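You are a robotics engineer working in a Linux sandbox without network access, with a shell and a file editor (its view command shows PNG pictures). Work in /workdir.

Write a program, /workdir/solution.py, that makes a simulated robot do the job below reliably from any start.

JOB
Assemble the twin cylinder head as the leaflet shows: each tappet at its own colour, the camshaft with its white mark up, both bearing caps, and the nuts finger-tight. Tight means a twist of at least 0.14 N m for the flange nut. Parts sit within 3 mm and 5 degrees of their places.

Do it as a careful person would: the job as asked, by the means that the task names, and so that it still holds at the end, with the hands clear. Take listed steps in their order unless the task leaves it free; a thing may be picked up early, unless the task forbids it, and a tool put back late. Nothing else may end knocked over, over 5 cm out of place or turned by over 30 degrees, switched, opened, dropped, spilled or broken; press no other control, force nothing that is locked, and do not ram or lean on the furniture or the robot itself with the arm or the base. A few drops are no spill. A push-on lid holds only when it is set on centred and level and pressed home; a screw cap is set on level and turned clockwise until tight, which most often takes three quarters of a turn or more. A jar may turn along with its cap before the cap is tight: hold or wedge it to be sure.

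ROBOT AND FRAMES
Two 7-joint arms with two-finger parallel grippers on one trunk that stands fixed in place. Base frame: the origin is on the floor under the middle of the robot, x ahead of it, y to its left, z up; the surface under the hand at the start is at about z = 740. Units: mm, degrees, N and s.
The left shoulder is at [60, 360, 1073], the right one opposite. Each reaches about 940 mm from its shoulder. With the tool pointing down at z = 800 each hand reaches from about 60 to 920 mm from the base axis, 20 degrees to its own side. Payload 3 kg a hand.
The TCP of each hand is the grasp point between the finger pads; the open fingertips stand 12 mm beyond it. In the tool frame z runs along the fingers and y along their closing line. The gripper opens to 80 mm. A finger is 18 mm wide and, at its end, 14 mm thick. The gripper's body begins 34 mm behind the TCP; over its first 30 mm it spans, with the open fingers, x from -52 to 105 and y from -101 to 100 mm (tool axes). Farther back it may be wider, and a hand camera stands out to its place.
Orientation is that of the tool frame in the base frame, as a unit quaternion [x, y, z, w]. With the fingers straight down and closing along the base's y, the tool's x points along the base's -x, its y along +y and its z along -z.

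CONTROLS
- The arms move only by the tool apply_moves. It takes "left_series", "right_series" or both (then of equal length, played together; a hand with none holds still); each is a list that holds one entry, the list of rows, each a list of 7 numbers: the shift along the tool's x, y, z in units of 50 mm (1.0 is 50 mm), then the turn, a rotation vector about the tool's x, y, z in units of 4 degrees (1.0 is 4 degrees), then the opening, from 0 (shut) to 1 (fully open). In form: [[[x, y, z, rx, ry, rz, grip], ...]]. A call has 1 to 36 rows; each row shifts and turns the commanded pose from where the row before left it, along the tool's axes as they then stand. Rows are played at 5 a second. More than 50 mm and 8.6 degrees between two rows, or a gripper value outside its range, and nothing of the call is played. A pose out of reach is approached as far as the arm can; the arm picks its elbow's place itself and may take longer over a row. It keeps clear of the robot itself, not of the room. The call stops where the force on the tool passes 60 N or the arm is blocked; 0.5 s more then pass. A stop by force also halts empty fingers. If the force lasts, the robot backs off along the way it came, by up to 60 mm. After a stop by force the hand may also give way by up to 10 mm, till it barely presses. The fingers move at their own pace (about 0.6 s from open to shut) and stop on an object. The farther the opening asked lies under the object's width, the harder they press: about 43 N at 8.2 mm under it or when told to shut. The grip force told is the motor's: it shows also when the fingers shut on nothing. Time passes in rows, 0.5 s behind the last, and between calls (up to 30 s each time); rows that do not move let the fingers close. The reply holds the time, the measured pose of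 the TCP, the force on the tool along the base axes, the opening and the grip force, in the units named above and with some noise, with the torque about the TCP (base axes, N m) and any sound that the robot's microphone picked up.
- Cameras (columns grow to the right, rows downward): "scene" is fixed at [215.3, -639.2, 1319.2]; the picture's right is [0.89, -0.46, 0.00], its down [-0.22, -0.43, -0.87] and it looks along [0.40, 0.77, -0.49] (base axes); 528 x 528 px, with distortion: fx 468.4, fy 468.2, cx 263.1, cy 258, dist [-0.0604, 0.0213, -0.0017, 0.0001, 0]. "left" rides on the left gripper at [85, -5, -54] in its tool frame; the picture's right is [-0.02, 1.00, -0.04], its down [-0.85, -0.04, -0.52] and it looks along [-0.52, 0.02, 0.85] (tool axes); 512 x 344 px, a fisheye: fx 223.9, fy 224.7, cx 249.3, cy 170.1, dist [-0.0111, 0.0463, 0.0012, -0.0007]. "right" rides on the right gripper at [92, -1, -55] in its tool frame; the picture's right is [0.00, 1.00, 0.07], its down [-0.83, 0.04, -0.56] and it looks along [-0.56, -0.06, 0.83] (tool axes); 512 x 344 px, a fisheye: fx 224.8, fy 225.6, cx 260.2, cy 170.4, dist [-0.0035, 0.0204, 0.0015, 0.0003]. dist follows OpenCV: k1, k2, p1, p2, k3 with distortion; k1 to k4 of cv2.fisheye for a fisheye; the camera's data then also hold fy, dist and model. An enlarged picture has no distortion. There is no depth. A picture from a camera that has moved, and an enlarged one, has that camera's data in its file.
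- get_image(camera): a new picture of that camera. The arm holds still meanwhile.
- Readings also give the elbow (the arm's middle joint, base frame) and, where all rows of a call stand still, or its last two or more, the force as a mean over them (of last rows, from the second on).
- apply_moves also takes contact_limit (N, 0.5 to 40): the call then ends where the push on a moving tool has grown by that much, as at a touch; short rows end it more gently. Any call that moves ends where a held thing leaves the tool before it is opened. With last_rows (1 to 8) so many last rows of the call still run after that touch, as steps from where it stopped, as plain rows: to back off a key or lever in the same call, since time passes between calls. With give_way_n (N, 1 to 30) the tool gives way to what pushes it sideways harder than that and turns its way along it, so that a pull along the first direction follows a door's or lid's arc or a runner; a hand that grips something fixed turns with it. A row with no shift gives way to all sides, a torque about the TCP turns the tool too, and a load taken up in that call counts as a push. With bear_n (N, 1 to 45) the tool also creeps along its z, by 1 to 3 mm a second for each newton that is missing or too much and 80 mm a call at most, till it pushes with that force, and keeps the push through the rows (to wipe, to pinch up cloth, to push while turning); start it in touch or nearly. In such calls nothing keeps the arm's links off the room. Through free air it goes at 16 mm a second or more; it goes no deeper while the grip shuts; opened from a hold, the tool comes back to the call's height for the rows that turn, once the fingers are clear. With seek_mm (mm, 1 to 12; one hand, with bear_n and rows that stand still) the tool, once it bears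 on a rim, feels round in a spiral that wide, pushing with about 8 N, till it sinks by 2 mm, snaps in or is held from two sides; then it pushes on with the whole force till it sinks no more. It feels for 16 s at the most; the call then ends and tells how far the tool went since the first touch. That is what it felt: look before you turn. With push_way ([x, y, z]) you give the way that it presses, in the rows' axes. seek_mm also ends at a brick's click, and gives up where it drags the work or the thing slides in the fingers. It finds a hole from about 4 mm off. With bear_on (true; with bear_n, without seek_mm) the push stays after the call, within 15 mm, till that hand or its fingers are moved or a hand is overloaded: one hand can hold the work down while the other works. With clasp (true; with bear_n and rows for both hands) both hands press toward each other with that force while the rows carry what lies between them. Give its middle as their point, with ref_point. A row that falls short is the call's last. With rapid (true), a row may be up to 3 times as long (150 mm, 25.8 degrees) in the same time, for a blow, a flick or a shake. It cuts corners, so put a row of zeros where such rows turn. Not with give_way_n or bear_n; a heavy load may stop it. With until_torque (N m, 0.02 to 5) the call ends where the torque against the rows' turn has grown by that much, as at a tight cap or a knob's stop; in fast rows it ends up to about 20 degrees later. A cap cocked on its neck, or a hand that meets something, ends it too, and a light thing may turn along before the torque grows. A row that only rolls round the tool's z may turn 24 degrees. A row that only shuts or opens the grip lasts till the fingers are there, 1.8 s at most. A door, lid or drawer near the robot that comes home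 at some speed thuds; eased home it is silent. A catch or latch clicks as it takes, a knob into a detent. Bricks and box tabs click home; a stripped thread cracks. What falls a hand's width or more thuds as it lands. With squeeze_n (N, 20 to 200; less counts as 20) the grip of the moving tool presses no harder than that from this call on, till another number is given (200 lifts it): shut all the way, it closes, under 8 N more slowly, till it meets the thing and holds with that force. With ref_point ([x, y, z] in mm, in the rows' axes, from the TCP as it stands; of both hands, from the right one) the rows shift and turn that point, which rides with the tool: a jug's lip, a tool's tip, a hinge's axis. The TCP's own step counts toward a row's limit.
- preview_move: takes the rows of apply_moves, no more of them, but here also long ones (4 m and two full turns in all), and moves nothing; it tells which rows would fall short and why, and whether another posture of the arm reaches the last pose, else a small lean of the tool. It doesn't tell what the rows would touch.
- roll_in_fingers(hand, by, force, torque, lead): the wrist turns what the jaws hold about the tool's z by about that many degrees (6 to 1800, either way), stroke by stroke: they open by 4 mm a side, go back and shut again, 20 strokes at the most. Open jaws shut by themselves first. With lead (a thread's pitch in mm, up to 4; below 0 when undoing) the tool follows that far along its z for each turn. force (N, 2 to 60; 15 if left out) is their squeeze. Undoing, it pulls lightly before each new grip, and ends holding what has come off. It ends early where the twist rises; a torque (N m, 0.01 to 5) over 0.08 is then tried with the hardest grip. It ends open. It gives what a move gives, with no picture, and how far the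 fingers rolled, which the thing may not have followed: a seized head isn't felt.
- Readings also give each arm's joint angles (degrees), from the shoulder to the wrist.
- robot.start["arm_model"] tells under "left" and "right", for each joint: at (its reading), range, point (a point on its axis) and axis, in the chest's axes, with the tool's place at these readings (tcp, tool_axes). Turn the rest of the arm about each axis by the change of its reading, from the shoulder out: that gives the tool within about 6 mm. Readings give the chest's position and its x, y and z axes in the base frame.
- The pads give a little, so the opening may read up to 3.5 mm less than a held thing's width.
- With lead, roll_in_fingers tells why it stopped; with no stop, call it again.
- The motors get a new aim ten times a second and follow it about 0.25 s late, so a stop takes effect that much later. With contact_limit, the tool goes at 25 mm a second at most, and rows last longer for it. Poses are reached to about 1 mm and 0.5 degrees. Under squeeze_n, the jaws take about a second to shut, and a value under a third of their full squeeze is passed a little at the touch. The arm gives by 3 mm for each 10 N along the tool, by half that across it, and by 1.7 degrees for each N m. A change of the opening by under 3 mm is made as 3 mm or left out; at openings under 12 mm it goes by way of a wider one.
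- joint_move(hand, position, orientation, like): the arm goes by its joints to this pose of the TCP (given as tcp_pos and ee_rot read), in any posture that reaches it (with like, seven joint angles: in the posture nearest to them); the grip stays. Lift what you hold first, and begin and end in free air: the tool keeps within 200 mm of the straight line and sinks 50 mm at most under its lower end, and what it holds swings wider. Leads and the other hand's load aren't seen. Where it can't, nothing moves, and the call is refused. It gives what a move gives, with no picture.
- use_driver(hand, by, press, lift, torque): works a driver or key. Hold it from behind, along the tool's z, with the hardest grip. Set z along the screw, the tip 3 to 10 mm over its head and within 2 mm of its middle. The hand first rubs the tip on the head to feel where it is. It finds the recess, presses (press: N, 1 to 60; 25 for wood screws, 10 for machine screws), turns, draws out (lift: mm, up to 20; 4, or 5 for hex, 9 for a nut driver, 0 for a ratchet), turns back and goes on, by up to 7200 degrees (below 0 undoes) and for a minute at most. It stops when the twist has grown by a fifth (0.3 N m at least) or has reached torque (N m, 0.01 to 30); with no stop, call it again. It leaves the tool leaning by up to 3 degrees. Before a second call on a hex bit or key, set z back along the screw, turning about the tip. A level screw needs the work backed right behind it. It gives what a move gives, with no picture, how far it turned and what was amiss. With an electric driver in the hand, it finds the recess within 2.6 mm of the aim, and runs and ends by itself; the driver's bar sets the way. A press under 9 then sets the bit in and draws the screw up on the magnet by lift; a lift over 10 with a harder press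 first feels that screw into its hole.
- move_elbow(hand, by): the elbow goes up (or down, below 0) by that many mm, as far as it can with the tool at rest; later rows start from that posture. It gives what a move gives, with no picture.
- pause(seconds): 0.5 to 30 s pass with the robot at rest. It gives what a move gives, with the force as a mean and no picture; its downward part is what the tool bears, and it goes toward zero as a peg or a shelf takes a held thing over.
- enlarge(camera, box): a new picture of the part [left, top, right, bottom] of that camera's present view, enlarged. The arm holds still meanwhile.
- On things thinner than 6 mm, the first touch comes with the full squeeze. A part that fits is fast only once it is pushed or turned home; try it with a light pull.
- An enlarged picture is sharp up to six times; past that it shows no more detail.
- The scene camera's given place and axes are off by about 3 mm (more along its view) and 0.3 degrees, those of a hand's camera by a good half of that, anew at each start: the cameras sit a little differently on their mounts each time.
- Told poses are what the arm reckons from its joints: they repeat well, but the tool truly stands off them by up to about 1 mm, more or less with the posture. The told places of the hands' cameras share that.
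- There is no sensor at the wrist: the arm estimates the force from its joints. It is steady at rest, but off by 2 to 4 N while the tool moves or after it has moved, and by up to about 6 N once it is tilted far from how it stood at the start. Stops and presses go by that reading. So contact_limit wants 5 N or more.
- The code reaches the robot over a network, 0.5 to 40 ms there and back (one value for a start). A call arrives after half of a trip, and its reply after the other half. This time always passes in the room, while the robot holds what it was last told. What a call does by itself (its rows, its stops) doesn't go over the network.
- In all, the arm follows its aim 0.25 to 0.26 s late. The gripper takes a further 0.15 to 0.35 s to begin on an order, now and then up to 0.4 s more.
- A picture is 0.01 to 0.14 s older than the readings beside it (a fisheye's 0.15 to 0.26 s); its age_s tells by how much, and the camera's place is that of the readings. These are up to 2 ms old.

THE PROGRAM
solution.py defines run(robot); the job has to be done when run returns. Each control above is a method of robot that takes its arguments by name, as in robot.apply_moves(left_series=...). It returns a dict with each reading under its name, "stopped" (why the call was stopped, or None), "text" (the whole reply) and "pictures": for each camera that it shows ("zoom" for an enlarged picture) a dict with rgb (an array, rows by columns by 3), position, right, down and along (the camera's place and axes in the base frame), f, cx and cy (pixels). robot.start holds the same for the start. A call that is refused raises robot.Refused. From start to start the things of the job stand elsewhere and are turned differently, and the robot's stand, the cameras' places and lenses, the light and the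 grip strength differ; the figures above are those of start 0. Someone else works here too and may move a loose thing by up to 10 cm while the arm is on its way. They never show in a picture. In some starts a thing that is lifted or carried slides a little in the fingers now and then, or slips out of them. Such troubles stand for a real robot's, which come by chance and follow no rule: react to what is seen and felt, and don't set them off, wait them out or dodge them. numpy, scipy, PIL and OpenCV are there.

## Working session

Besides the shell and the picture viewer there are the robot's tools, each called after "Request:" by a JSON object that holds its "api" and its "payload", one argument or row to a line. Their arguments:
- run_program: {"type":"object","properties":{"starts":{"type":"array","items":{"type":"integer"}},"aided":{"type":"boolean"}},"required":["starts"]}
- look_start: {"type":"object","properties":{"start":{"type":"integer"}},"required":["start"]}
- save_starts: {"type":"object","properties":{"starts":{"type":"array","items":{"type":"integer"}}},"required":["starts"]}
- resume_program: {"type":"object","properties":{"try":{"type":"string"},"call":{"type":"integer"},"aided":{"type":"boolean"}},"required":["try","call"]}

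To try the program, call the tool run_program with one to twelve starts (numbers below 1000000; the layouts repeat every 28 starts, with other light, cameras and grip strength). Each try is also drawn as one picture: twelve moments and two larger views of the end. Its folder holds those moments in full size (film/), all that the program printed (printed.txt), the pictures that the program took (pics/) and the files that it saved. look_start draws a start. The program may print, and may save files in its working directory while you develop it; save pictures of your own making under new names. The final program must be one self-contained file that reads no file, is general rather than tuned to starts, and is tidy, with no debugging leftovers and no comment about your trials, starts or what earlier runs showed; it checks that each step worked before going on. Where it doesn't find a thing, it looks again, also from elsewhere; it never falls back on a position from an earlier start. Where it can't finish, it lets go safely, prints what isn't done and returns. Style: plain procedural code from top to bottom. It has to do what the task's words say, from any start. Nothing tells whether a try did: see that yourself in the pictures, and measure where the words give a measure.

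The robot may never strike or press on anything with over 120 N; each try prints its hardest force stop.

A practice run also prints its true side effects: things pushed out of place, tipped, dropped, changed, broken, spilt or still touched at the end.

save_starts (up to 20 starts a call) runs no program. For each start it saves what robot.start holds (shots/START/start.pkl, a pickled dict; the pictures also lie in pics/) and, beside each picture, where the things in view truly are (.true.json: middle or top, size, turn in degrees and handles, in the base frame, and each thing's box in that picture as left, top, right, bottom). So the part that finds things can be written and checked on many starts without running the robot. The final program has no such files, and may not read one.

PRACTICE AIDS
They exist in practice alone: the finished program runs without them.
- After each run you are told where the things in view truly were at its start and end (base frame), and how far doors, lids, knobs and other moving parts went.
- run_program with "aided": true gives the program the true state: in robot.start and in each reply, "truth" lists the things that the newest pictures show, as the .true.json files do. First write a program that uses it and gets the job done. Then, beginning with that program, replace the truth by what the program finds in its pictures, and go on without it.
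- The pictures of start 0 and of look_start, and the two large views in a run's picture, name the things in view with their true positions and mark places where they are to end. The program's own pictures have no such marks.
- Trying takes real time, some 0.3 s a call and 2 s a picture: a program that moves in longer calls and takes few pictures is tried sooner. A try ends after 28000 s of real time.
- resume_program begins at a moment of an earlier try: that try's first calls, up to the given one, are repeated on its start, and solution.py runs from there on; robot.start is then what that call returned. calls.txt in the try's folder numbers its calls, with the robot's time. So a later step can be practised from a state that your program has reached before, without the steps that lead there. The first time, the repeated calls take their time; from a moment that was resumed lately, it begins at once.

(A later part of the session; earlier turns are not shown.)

View /workdir/w/end0.png

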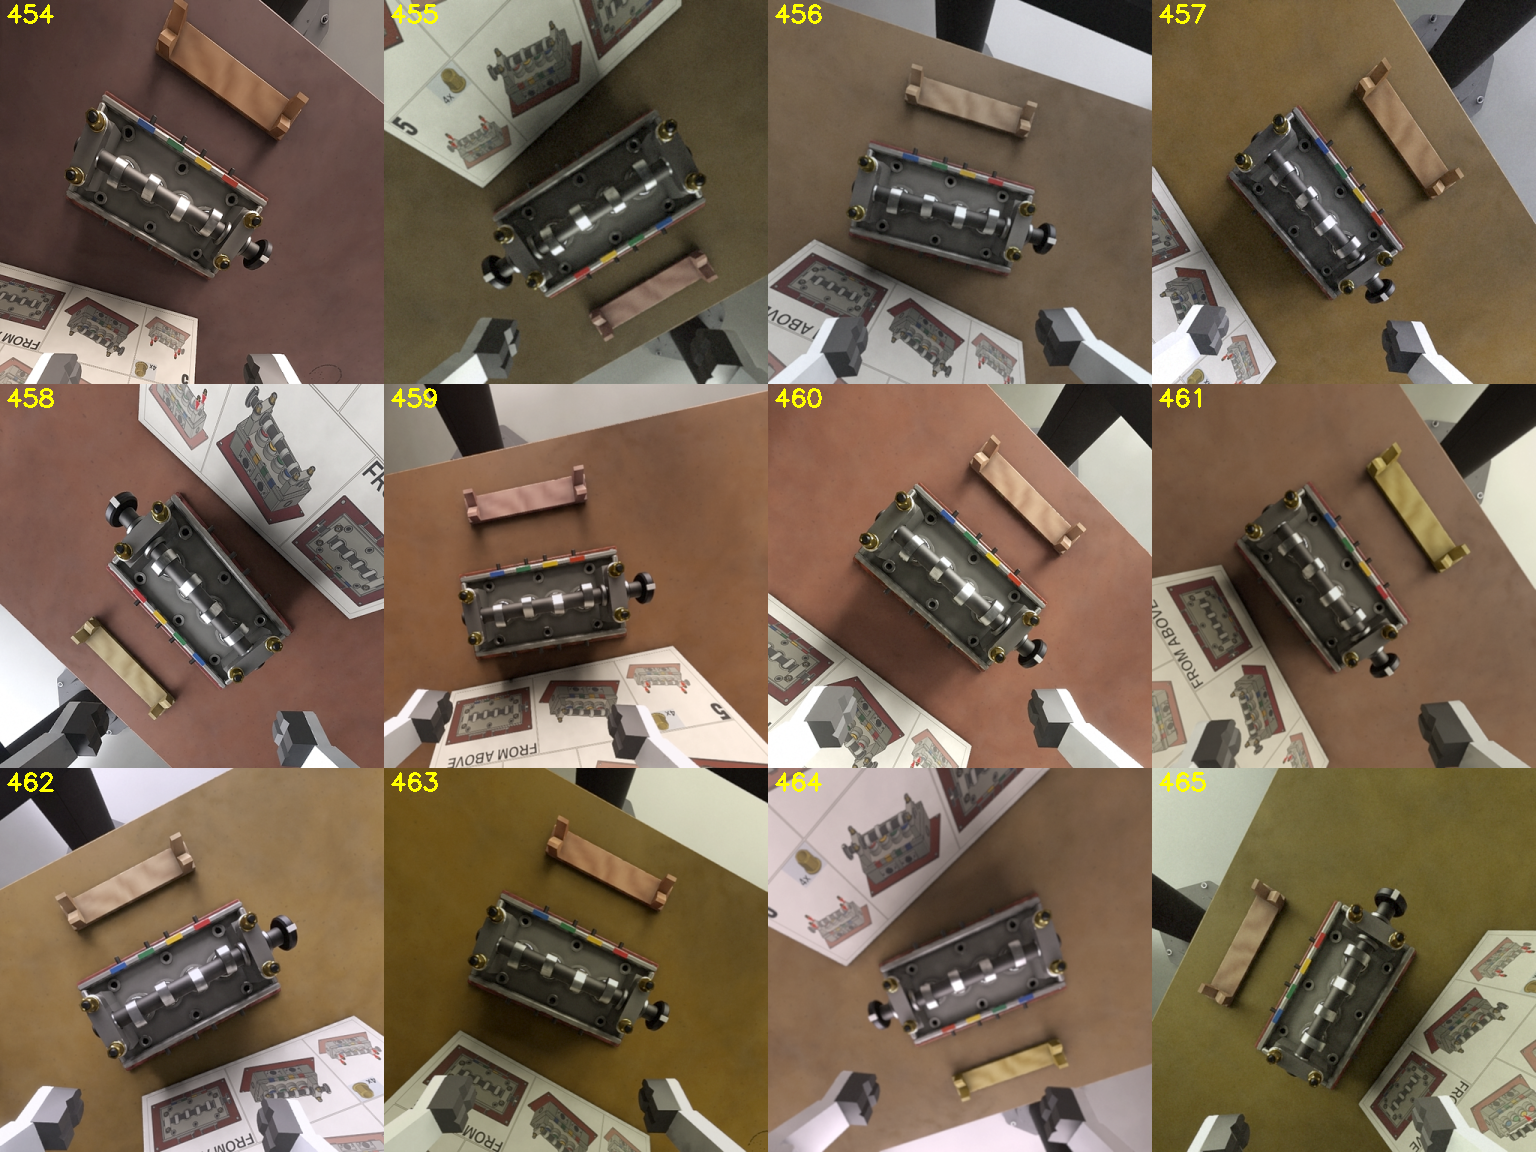

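View /workdir/runs/075_start464/film.png

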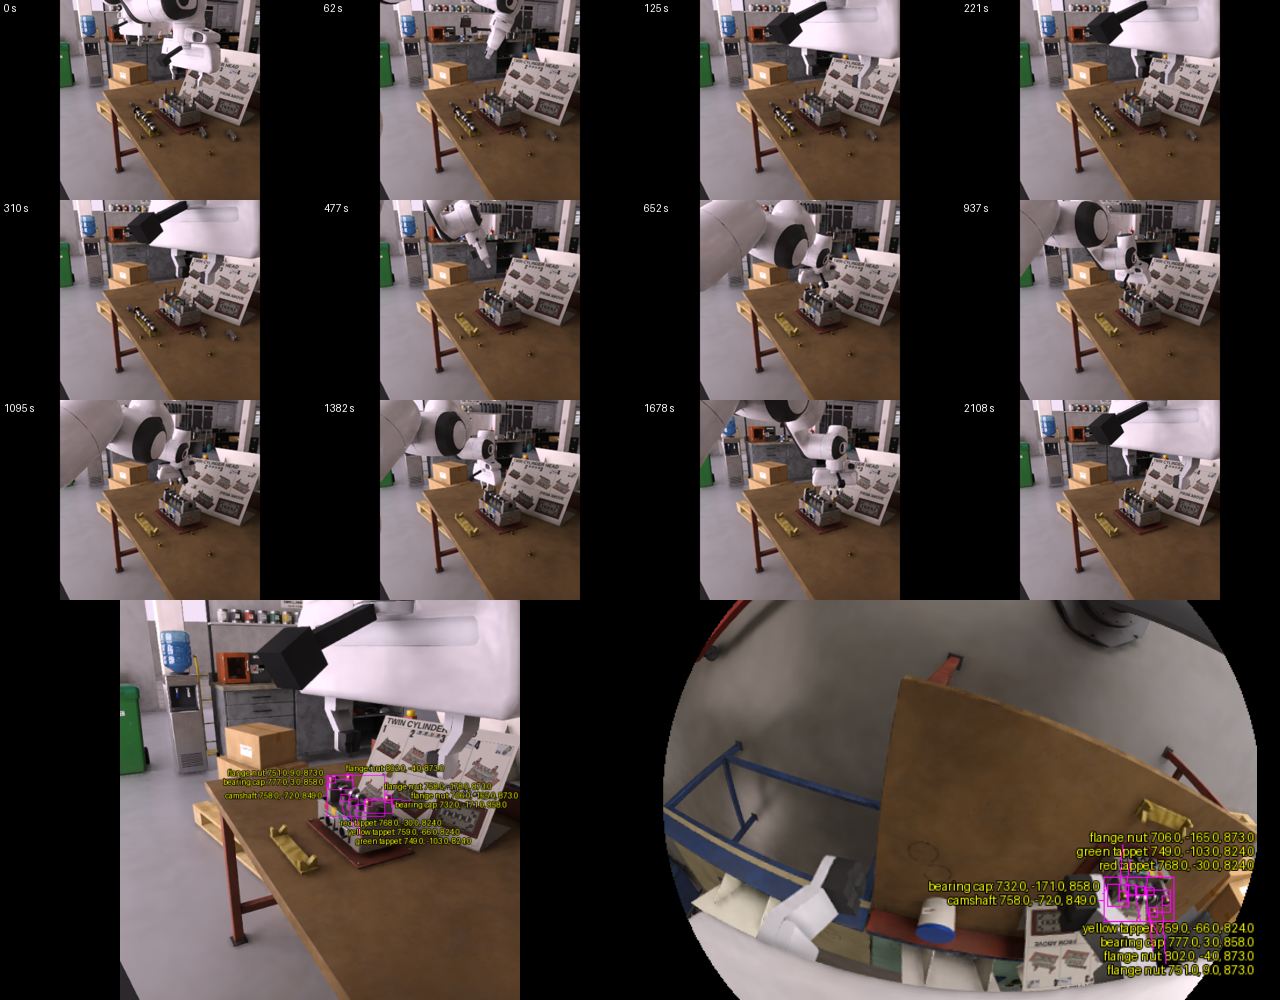

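Request:
{"api": "run_program", "payload": {
  "starts": [466,467,469,470,471,472,473,475,476,480,496,502]
}}

```text
start 466: the program ran to its end; ended at 1596 s after 620 calls; force stops 0; side effects: none; picture: runs/076_start466/film.png
truly, at the start (base frame, mm): red tappet middle [486.0, 216.0, 759.0], turned -104.0 degrees; yellow tappet middle [389.0, 383.0, 759.0], turned 165.0 degrees; green tappet middle [443.0, 134.0, 759.0], turned 146.0 degrees; blue tappet middle [379.0, 128.0, 759.0], turned 97.0 degrees; camshaft middle [399.0, -46.0, 777.0], turned -94.0 degrees; bearing cap middle [488.0, -238.0, 755.0], turned 115.0 degrees; bearing cap middle [418.0, -465.0, 755.0], turned -141.0 degrees; flange nut middle [409.0, -365.0, 753.0], turned 0.0 degrees; flange nut middle [483.0, -322.0, 753.0], turned 65.0 degrees; flange nut middle [389.0, -305.0, 753.0], turned -165.0 degrees; flange nut middle [516.0, -382.0, 753.0], turned 157.0 degrees; leaflet middle [763.0, -156.0, 883.0], turned -100.0 degrees
truly, at the end (base frame, mm): red tappet middle [581.0, -15.0, 832.0], turned -17.0 degrees; yellow tappet middle [579.0, -52.0, 832.0], turned 126.0 degrees; green tappet middle [576.0, -89.0, 832.0], turned 144.0 degrees; blue tappet middle [574.0, -126.0, 832.0], turned 64.0 degrees; camshaft middle [578.0, -58.0, 857.0], turned -94.0 degrees; bearing cap middle [583.0, 18.0, 866.0], turned 85.0 degrees; bearing cap middle [572.0, -159.0, 866.0], turned -95.0 degrees; flange nut middle [598.0, -161.0, 881.0], turned 129.0 degrees; flange nut middle [609.0, 16.0, 881.0], turned -156.0 degrees; flange nut middle [546.0, -158.0, 881.0], turned 13.0 degrees; flange nut middle [557.0, 19.0, 881.0], turned -66.0 degrees
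A tappet has slipped out of the fingers.
A nut has slipped out of the fingers.
The cylinder head is assembled.

start 467: the program ran to its end; ended at 1411 s after 597 calls; force stops 0; side effects: none; picture: runs/076_start467/film.png
truly, at the start (base frame, mm): red tappet middle [581.0, -11.0, 760.0], turned 17.0 degrees; yellow tappet middle [667.0, -45.0, 760.0], turned -130.0 degrees; green tappet middle [720.0, 70.0, 760.0], turned 55.0 degrees; blue tappet middle [586.0, 94.0, 760.0], turned 84.0 degrees; camshaft middle [522.0, -169.0, 779.0], turned -104.0 degrees; bearing cap middle [549.0, -521.0, 756.0], turned 17.0 degrees; bearing cap middle [558.0, -625.0, 756.0], turned 64.0 degrees; flange nut middle [443.0, -412.0, 754.0], turned 74.0 degrees; flange nut middle [411.0, -461.0, 754.0], turned -159.0 degrees; flange nut middle [558.0, -383.0, 754.0], turned 34.0 degrees; flange nut middle [484.0, -476.0, 754.0], turned 141.0 degrees
truly, at the end (base frame, mm): red tappet middle [707.0, -171.0, 835.0], turned 78.0 degrees; yellow tappet middle [698.0, -209.0, 835.0], turned -134.0 degrees; green tappet middle [687.0, -246.0, 835.0], turned 56.0 degrees; blue tappet middle [678.0, -283.0, 835.0], turned 84.0 degrees; camshaft middle [696.0, -213.0, 862.0], turned -104.0 degrees; bearing cap middle [716.0, -138.0, 870.0], turned 76.0 degrees; bearing cap middle [670.0, -316.0, 870.0], turned 75.0 degrees; flange nut middle [689.0, -132.0, 886.0], turned -70.0 degrees; flange nut middle [644.0, -309.0, 886.0], turned 51.0 degrees; flange nut middle [696.0, -323.0, 886.0], turned -114.0 degrees; flange nut middle [741.0, -145.0, 886.0], turned 21.0 degrees
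A cap has slipped out of the fingers.
A cap has slipped out of the fingers.
A nut has slipped out of the fingers.
The cylinder head is assembled.

start 469: the program ran to its end; ended at 1701 s after 642 calls; force stops 0; side effects: none; picture: runs/076_start469/film.png
truly, at the start (base frame, mm): red tappet middle [565.0, 402.0, 749.0], turned 52.0 degrees; yellow tappet middle [452.0, 227.0, 749.0], turned -46.0 degrees; green tappet middle [573.0, 346.0, 749.0], turned -97.0 degrees; blue tappet middle [583.0, 229.0, 749.0], turned -154.0 degrees; camshaft middle [495.0, 67.0, 769.0], turned -90.0 degrees; bearing cap middle [629.0, -187.0, 745.0], turned 98.0 degrees; bearing cap middle [698.0, -332.0, 745.0], turned 102.0 degrees; flange nut middle [552.0, -123.0, 743.0], turned 178.0 degrees; flange nut middle [462.0, -175.0, 743.0], turned 159.0 degrees; flange nut middle [486.0, -125.0, 743.0], turned 58.0 degrees; flange nut middle [519.0, -293.0, 743.0], turned -41.0 degrees
truly, at the end (base frame, mm): red tappet middle [675.0, 115.0, 828.0], turned -37.0 degrees; yellow tappet middle [675.0, 74.0, 828.0], turned -45.0 degrees; green tappet middle [675.0, 33.0, 828.0], turned -98.0 degrees; blue tappet middle [675.0, -8.0, 828.0], turned -138.0 degrees; camshaft middle [675.0, 68.0, 856.0], turned -90.0 degrees; bearing cap middle [675.0, -43.0, 865.0], turned 90.0 degrees; bearing cap middle [674.0, 150.0, 865.0], turned -90.0 degrees; flange nut middle [703.0, -43.0, 882.0], turned 52.0 degrees; flange nut middle [646.0, 150.0, 882.0], turned 35.0 degrees; flange nut middle [703.0, 150.0, 882.0], turned -70.0 degrees; flange nut middle [646.0, -43.0, 882.0], turned -175.0 degrees
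A camshaft has slipped out of the fingers.
A nut does not show where it was seen before.
The cylinder head is assembled.

start 470: the program ran to its end; ended at 1488 s after 555 calls; force stops 0; side effects: none; picture: runs/076_start470/film.png
truly, at the start (base frame, mm): red tappet middle [694.0, 114.0, 760.0], turned 90.0 degrees; yellow tappet middle [578.0, 258.0, 760.0], turned 142.0 degrees; green tappet middle [488.0, 219.0, 760.0], turned 169.0 degrees; blue tappet middle [569.0, 143.0, 760.0], turned 83.0 degrees; camshaft middle [498.0, -57.0, 768.0], turned -127.0 degrees; bearing cap middle [617.0, -440.0, 756.0], turned -161.0 degrees; bearing cap middle [566.0, -519.0, 756.0], turned 29.0 degrees; flange nut middle [458.0, -342.0, 754.0], turned -19.0 degrees; flange nut middle [399.0, -425.0, 754.0], turned 86.0 degrees; flange nut middle [564.0, -341.0, 754.0], turned -27.0 degrees; flange nut middle [515.0, -501.0, 754.0], turned -88.0 degrees
truly, at the end (base frame, mm): red tappet middle [653.0, -78.0, 837.0], turned -8.0 degrees; yellow tappet middle [647.0, -117.0, 837.0], turned 134.0 degrees; green tappet middle [642.0, -157.0, 837.0], turned -152.0 degrees; blue tappet middle [636.0, -196.0, 837.0], turned 126.0 degrees; camshaft middle [647.0, -123.0, 864.0], turned -98.0 degrees; bearing cap middle [631.0, -230.0, 873.0], turned -98.0 degrees; bearing cap middle [658.0, -43.0, 873.0], turned 82.0 degrees; flange nut middle [631.0, -40.0, 889.0], turned 161.0 degrees; flange nut middle [603.0, -226.0, 889.0], turned -94.0 degrees; flange nut middle [686.0, -48.0, 889.0], turned 178.0 degrees; flange nut middle [658.0, -234.0, 889.0], turned 101.0 degrees
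The cylinder head is assembled.

start 471: the program ran to its end; ended at 1248 s after 535 calls; force stops 0; side effects: none; picture: runs/076_start471/film.png
truly, at the start (base frame, mm): red tappet middle [404.0, 496.0, 746.0], turned 105.0 degrees; yellow tappet middle [472.0, 468.0, 746.0], turned 176.0 degrees; green tappet middle [435.0, 611.0, 746.0], turned -66.0 degrees; blue tappet middle [577.0, 485.0, 746.0], turned -21.0 degrees; camshaft middle [422.0, 196.0, 765.0], turned -80.0 degrees; bearing cap middle [646.0, -25.0, 742.0], turned 46.0 degrees; bearing cap middle [760.0, -73.0, 742.0], turned -85.0 degrees; flange nut middle [468.0, 47.0, 740.0], turned -136.0 degrees; flange nut middle [447.0, -122.0, 740.0], turned -24.0 degrees; flange nut middle [480.0, 156.0, 740.0], turned -71.0 degrees; flange nut middle [525.0, 2.0, 740.0], turned -96.0 degrees
truly, at the end (base frame, mm): red tappet middle [591.0, 272.0, 822.0], turned -15.0 degrees; yellow tappet middle [598.0, 234.0, 822.0], turned 171.0 degrees; green tappet middle [605.0, 196.0, 822.0], turned -71.0 degrees; blue tappet middle [612.0, 158.0, 822.0], turned -26.0 degrees; camshaft middle [599.0, 229.0, 848.0], turned -80.0 degrees; bearing cap middle [585.0, 305.0, 857.0], turned 101.0 degrees; bearing cap middle [619.0, 125.0, 857.0], turned -80.0 degrees; flange nut middle [612.0, 310.0, 872.0], turned -176.0 degrees; flange nut middle [559.0, 300.0, 872.0], turned -56.0 degrees; flange nut middle [592.0, 120.0, 872.0], turned -101.0 degrees; flange nut middle [645.0, 130.0, 872.0], turned -131.0 degrees
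The cylinder head is assembled.

start 472: the program ran to its end; ended at 1448 s after 562 calls; force stops 0; side effects: none; picture: runs/076_start472/film.png
truly, at the start (base frame, mm): red tappet middle [581.0, 313.0, 746.0], turned -111.0 degrees; yellow tappet middle [675.0, 259.0, 746.0], turned 116.0 degrees; green tappet middle [614.0, 250.0, 746.0], turned 167.0 degrees; blue tappet middle [818.0, 262.0, 746.0], turned -107.0 degrees; camshaft middle [585.0, 59.0, 765.0], turned -100.0 degrees; bearing cap middle [814.0, -218.0, 742.0], turned -49.0 degrees; bearing cap middle [757.0, -317.0, 742.0], turned 0.0 degrees; flange nut middle [558.0, -124.0, 740.0], turned 51.0 degrees; flange nut middle [550.0, -307.0, 740.0], turned 77.0 degrees; flange nut middle [632.0, -50.0, 740.0], turned 12.0 degrees; flange nut middle [609.0, -260.0, 740.0], turned 83.0 degrees
truly, at the end (base frame, mm): red tappet middle [770.0, 72.0, 820.0], turned 149.0 degrees; yellow tappet middle [763.0, 34.0, 820.0], turned 121.0 degrees; green tappet middle [757.0, -3.0, 820.0], turned 172.0 degrees; blue tappet middle [750.0, -40.0, 820.0], turned 138.0 degrees; camshaft middle [762.0, 29.0, 846.0], turned -100.0 degrees; bearing cap middle [745.0, -73.0, 855.0], turned -100.0 degrees; bearing cap middle [775.0, 105.0, 855.0], turned -100.0 degrees; flange nut middle [801.0, 100.0, 870.0], turned 121.0 degrees; flange nut middle [718.0, -69.0, 870.0], turned 2.0 degrees; flange nut middle [749.0, 109.0, 870.0], turned -72.0 degrees; flange nut middle [771.0, -78.0, 870.0], turned 1.0 degrees
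A nut does not show where it was seen before.
The cylinder head is assembled.

start 473: the program ran to its end; ended at 1368 s after 579 calls; force stops 0; side effects: none; picture: runs/076_start473/film.png
truly, at the start (base frame, mm): red tappet middle [730.0, 224.0, 742.0], turned 54.0 degrees; yellow tappet middle [689.0, 308.0, 742.0], turned -20.0 degrees; green tappet middle [480.0, 357.0, 742.0], turned -38.0 degrees; blue tappet middle [536.0, 278.0, 742.0], turned -77.0 degrees; camshaft middle [429.0, 83.0, 761.0], turned -91.0 degrees; bearing cap middle [620.0, -181.0, 739.0], turned 17.0 degrees; bearing cap middle [593.0, -263.0, 739.0], turned 129.0 degrees; flange nut middle [422.0, -105.0, 737.0], turned -37.0 degrees; flange nut middle [499.0, -181.0, 737.0], turned -32.0 degrees; flange nut middle [380.0, -65.0, 737.0], turned -89.0 degrees; flange nut middle [441.0, -214.0, 737.0], turned -27.0 degrees; leaflet middle [863.0, -111.0, 863.0], turned -86.0 degrees
truly, at the end (base frame, mm): red tappet middle [610.0, 123.0, 816.0], turned -30.0 degrees; yellow tappet middle [610.0, 85.0, 816.0], turned -22.0 degrees; green tappet middle [609.0, 48.0, 816.0], turned -41.0 degrees; blue tappet middle [608.0, 10.0, 816.0], turned -79.0 degrees; camshaft middle [609.0, 80.0, 842.0], turned -91.0 degrees; bearing cap middle [608.0, -24.0, 851.0], turned 88.0 degrees; bearing cap middle [610.0, 156.0, 851.0], turned 89.0 degrees; flange nut middle [634.0, -24.0, 866.0], turned 80.0 degrees; flange nut middle [584.0, 157.0, 866.0], turned 79.0 degrees; flange nut middle [581.0, -23.0, 866.0], turned 19.0 degrees; flange nut middle [637.0, 156.0, 866.0], turned 79.0 degrees
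A nut has slipped out of the fingers.
The cylinder head is assembled.

start 475: the program ran to its end; ended at 1564 s after 607 calls; force stops 0; side effects: none; picture: runs/076_start475/film.png
truly, at the start (base frame, mm): red tappet middle [499.0, 181.0, 746.0], turned 19.0 degrees; yellow tappet middle [601.0, 215.0, 746.0], turned -84.0 degrees; green tappet middle [695.0, 279.0, 746.0], turned 83.0 degrees; blue tappet middle [497.0, 252.0, 746.0], turned -96.0 degrees; camshaft middle [462.0, -5.0, 765.0], turned -101.0 degrees; bearing cap middle [678.0, -289.0, 743.0], turned 56.0 degrees; bearing cap middle [703.0, -390.0, 743.0], turned -35.0 degrees; flange nut middle [476.0, -282.0, 741.0], turned -55.0 degrees; flange nut middle [461.0, -203.0, 741.0], turned 150.0 degrees; flange nut middle [408.0, -194.0, 741.0], turned -107.0 degrees; flange nut middle [416.0, -277.0, 741.0], turned -31.0 degrees
truly, at the end (base frame, mm): red tappet middle [647.0, 4.0, 821.0], turned 106.0 degrees; yellow tappet middle [639.0, -34.0, 821.0], turned -139.0 degrees; green tappet middle [632.0, -72.0, 821.0], turned 86.0 degrees; blue tappet middle [624.0, -109.0, 821.0], turned -138.0 degrees; camshaft middle [638.0, -39.0, 846.0], turned -101.0 degrees; bearing cap middle [653.0, 36.0, 855.0], turned 79.0 degrees; bearing cap middle [618.0, -141.0, 855.0], turned -102.0 degrees; flange nut middle [679.0, 31.0, 870.0], turned -68.0 degrees; flange nut middle [627.0, 41.0, 870.0], turned 140.0 degrees; flange nut middle [644.0, -146.0, 870.0], turned -145.0 degrees; flange nut middle [592.0, -136.0, 870.0], turned -41.0 degrees
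A nut does not show where it was seen before.
The cylinder head is assembled.

start 476: the program ran to its end; ended at 1398 s after 568 calls; force stops 0; side effects: none; picture: runs/076_start476/film.png
truly, at the start (base frame, mm): red tappet middle [542.0, 429.0, 754.0], turned 46.0 degrees; yellow tappet middle [489.0, 509.0, 754.0], turned -53.0 degrees; green tappet middle [624.0, 403.0, 754.0], turned 122.0 degrees; blue tappet middle [566.0, 330.0, 754.0], turned -146.0 degrees; camshaft middle [493.0, 134.0, 775.0], turned -95.0 degrees; bearing cap middle [656.0, -123.0, 750.0], turned -148.0 degrees; bearing cap middle [662.0, -261.0, 750.0], turned 98.0 degrees; flange nut middle [445.0, -126.0, 748.0], turned -157.0 degrees; flange nut middle [449.0, -187.0, 748.0], turned 12.0 degrees; flange nut middle [512.0, -41.0, 748.0], turned 15.0 degrees; flange nut middle [547.0, -198.0, 748.0], turned 101.0 degrees
truly, at the end (base frame, mm): red tappet middle [676.0, 166.0, 835.0], turned -49.0 degrees; yellow tappet middle [673.0, 125.0, 835.0], turned -58.0 degrees; green tappet middle [669.0, 84.0, 835.0], turned 117.0 degrees; blue tappet middle [665.0, 42.0, 835.0], turned -158.0 degrees; camshaft middle [672.0, 118.0, 864.0], turned -95.0 degrees; bearing cap middle [679.0, 203.0, 874.0], turned -95.0 degrees; bearing cap middle [662.0, 5.0, 874.0], turned 84.0 degrees; flange nut middle [709.0, 201.0, 890.0], turned 106.0 degrees; flange nut middle [650.0, 206.0, 890.0], turned -89.0 degrees; flange nut middle [691.0, 3.0, 890.0], turned -89.0 degrees; flange nut middle [633.0, 8.0, 890.0], turned 31.0 degrees
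The cylinder head is assembled.

start 480: the program ran to its end; ended at 1492 s after 553 calls; force stops 0; side effects: none; picture: runs/076_start480/film.png
truly, at the start (base frame, mm): red tappet middle [446.0, 315.0, 748.0], turned -48.0 degrees; yellow tappet middle [399.0, 47.0, 748.0], turned 114.0 degrees; green tappet middle [511.0, 170.0, 748.0], turned -72.0 degrees; blue tappet middle [440.0, 173.0, 748.0], turned 15.0 degrees; camshaft middle [338.0, -19.0, 769.0], turned -95.0 degrees; bearing cap middle [648.0, -156.0, 744.0], turned -168.0 degrees; bearing cap middle [578.0, -307.0, 744.0], turned 167.0 degrees; flange nut middle [412.0, -253.0, 742.0], turned 57.0 degrees; flange nut middle [430.0, -299.0, 742.0], turned 140.0 degrees; flange nut middle [331.0, -304.0, 742.0], turned 34.0 degrees; flange nut middle [482.0, -328.0, 742.0], turned 178.0 degrees; leaflet middle [808.0, -228.0, 869.0], turned -102.0 degrees
truly, at the end (base frame, mm): red tappet middle [522.0, 13.0, 828.0], turned -140.0 degrees; yellow tappet middle [518.0, -28.0, 828.0], turned 79.0 degrees; green tappet middle [515.0, -69.0, 828.0], turned -78.0 degrees; blue tappet middle [512.0, -109.0, 828.0], turned -5.0 degrees; camshaft middle [518.0, -34.0, 856.0], turned -95.0 degrees; bearing cap middle [508.0, -145.0, 865.0], turned -95.0 degrees; bearing cap middle [524.0, 49.0, 865.0], turned 85.0 degrees; flange nut middle [496.0, 50.0, 882.0], turned 89.0 degrees; flange nut middle [480.0, -143.0, 882.0], turned 176.0 degrees; flange nut middle [537.0, -148.0, 882.0], turned 68.0 degrees; flange nut middle [553.0, 46.0, 882.0], turned -153.0 degrees
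The cylinder head is assembled.

start 496: the program ran to its end; ended at 1352 s after 550 calls; force stops 0; side effects: none; picture: runs/076_start496/film.png
truly, at the start (base frame, mm): red tappet middle [484.0, 466.0, 749.0], turned 44.0 degrees; yellow tappet middle [599.0, 622.0, 749.0], turned 161.0 degrees; green tappet middle [592.0, 486.0, 749.0], turned 67.0 degrees; blue tappet middle [476.0, 396.0, 749.0], turned -35.0 degrees; camshaft middle [544.0, 202.0, 770.0], turned -85.0 degrees; bearing cap middle [682.0, -61.0, 744.0], turned -59.0 degrees; bearing cap middle [881.0, -159.0, 744.0], turned 11.0 degrees; flange nut middle [582.0, -74.0, 742.0], turned 97.0 degrees; flange nut middle [519.0, -153.0, 742.0], turned 134.0 degrees; flange nut middle [568.0, 38.0, 742.0], turned -103.0 degrees; flange nut middle [552.0, -49.0, 742.0], turned -176.0 degrees
truly, at the end (base frame, mm): red tappet middle [719.0, 267.0, 832.0], turned -42.0 degrees; yellow tappet middle [723.0, 224.0, 832.0], turned 164.0 degrees; green tappet middle [726.0, 182.0, 832.0], turned 72.0 degrees; blue tappet middle [730.0, 139.0, 832.0], turned -31.0 degrees; camshaft middle [723.0, 218.0, 861.0], turned -85.0 degrees; bearing cap middle [715.0, 304.0, 871.0], turned -85.0 degrees; bearing cap middle [733.0, 102.0, 871.0], turned 94.0 degrees; flange nut middle [582.0, -74.0, 742.0], turned 97.0 degrees; flange nut middle [519.0, -153.0, 742.0], turned 134.0 degrees; flange nut middle [568.0, 38.0, 742.0], turned -103.0 degrees; flange nut middle [552.0, -49.0, 742.0], turned -176.0 degrees
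Stopped: a cap is nowhere to be seen or cannot be gripped where it lies
Not fitted: cap, nut, nut, nut, nut

start 502: the program ran to its end; ended at 1536 s after 615 calls; force stops 0; side effects: none; picture: runs/076_start502/film.png
truly, at the start (base frame, mm): red tappet middle [588.0, 270.0, 756.0], turned -3.0 degrees; yellow tappet middle [714.0, 271.0, 756.0], turned 24.0 degrees; green tappet middle [548.0, 142.0, 756.0], turned -101.0 degrees; blue tappet middle [733.0, 141.0, 756.0], turned 176.0 degrees; camshaft middle [540.0, -52.0, 765.0], turned -68.0 degrees; bearing cap middle [709.0, -277.0, 751.0], turned 64.0 degrees; bearing cap middle [560.0, -330.0, 751.0], turned -139.0 degrees; flange nut middle [590.0, -260.0, 749.0], turned -51.0 degrees; flange nut middle [501.0, -491.0, 749.0], turned 152.0 degrees; flange nut middle [495.0, -274.0, 749.0], turned 132.0 degrees; flange nut middle [588.0, -395.0, 749.0], turned 171.0 degrees
truly, at the end (base frame, mm): red tappet middle [710.0, 1.0, 840.0], turned -102.0 degrees; yellow tappet middle [704.0, -42.0, 840.0], turned 32.0 degrees; green tappet middle [698.0, -85.0, 840.0], turned -64.0 degrees; blue tappet middle [693.0, -127.0, 840.0], turned 170.0 degrees; camshaft middle [704.0, -48.0, 869.0], turned -98.0 degrees; bearing cap middle [687.0, -164.0, 879.0], turned 82.0 degrees; bearing cap middle [716.0, 38.0, 879.0], turned 81.0 degrees; flange nut middle [658.0, -160.0, 896.0], turned -24.0 degrees; flange nut middle [717.0, -169.0, 896.0], turned 171.0 degrees; flange nut middle [686.0, 42.0, 896.0], turned 156.0 degrees; flange nut middle [745.0, 34.0, 896.0], turned 82.0 degrees
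A camshaft was laid down for a new grip.
A nut does not show where it was seen before.
The cylinder head is assembled.
```

```bash
cd /workdir; ls runs/076_start496; cat runs/076_start496/printed.txt; wc -l runs/076_start496/calls.txt; tail -80 runs/076_start496/calls.txt | cut -c1-160
```

```text
calls.txt
film
film.png
pics
printed.txt
solution.py
Stopped: a cap is nowhere to be seen or cannot be gripped where it lies
Not fitted: cap, nut, nut, nut, nut
550 runs/076_start496/calls.txt
471 1184.6 s preview_move
472 1186.9 s apply_moves
473 1186.9 s enlarge
474 1187.2 s preview_move
475 1194.6 s apply_moves
476 1194.6 s enlarge
477 1194.7 s enlarge
478 1196.2 s enlarge
479 1197.6 s enlarge
480 1199.0 s enlarge
481 1200.3 s enlarge
482 1207.1 s apply_moves
483 1207.2 s preview_move
484 1213.2 s apply_moves
485 1213.2 s enlarge
486 1213.3 s enlarge
487 1215.2 s enlarge
488 1216.7 s enlarge
489 1218.3 s preview_move
490 1221.1 s apply_moves
491 1221.1 s enlarge
492 1221.2 s enlarge
493 1222.7 s enlarge
494 1230.9 s apply_moves
495 1231.0 s preview_move
496 1236.8 s apply_moves
497 1236.8 s enlarge
498 1242.8 s apply_moves
499 1242.9 s preview_move
500 1248.9 s apply_moves
501 1249.0 s enlarge
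502 1249.1 s enlarge
503 1256.7 s apply_moves
504 1256.8 s preview_move
505 1260.6 s apply_moves
506 1260.6 s enlarge
507 1260.7 s enlarge
508 1262.3 s enlarge
509 1263.8 s enlarge
510 1269.2 s apply_moves
511 1269.3 s preview_move
512 1277.2 s apply_moves
513 1278.1 s apply_moves
514 1278.1 s enlarge
515 1278.2 s enlarge
516 1278.8 s enlarge
517 1280.0 s enlarge
518 1281.6 s enlarge
519 1283.0 s enlarge
520 1284.5 s enlarge
521 1286.0 s enlarge
522 1287.6 s enlarge
523 1289.1 s enlarge
524 1290.7 s enlarge
525 1292.2 s enlarge
526 1293.8 s enlarge
527 1303.4 s apply_moves
528 1304.3 s apply_moves
529 1304.4 s preview_move
530 1308.5 s apply_moves
531 1308.5 s enlarge
532 1308.7 s enlarge
533 1314.4 s apply_moves
534 1314.6 s preview_move
535 1321.2 s apply_moves
536 1321.2 s enlarge
537 1328.0 s apply_moves
538 1328.1 s preview_move
539 1332.3 s apply_moves
540 1332.3 s enlarge
541 1332.4 s enlarge
542 1334.0 s enlarge
543 1335.6 s enlarge
544 1337.3 s preview_move
545 1342.3 s apply_moves
546 1342.3 s enlarge
547 1342.6 s preview_move
548 1345.8 s apply_moves
549 1345.8 s enlarge
550 1351.7 s apply_moves
```

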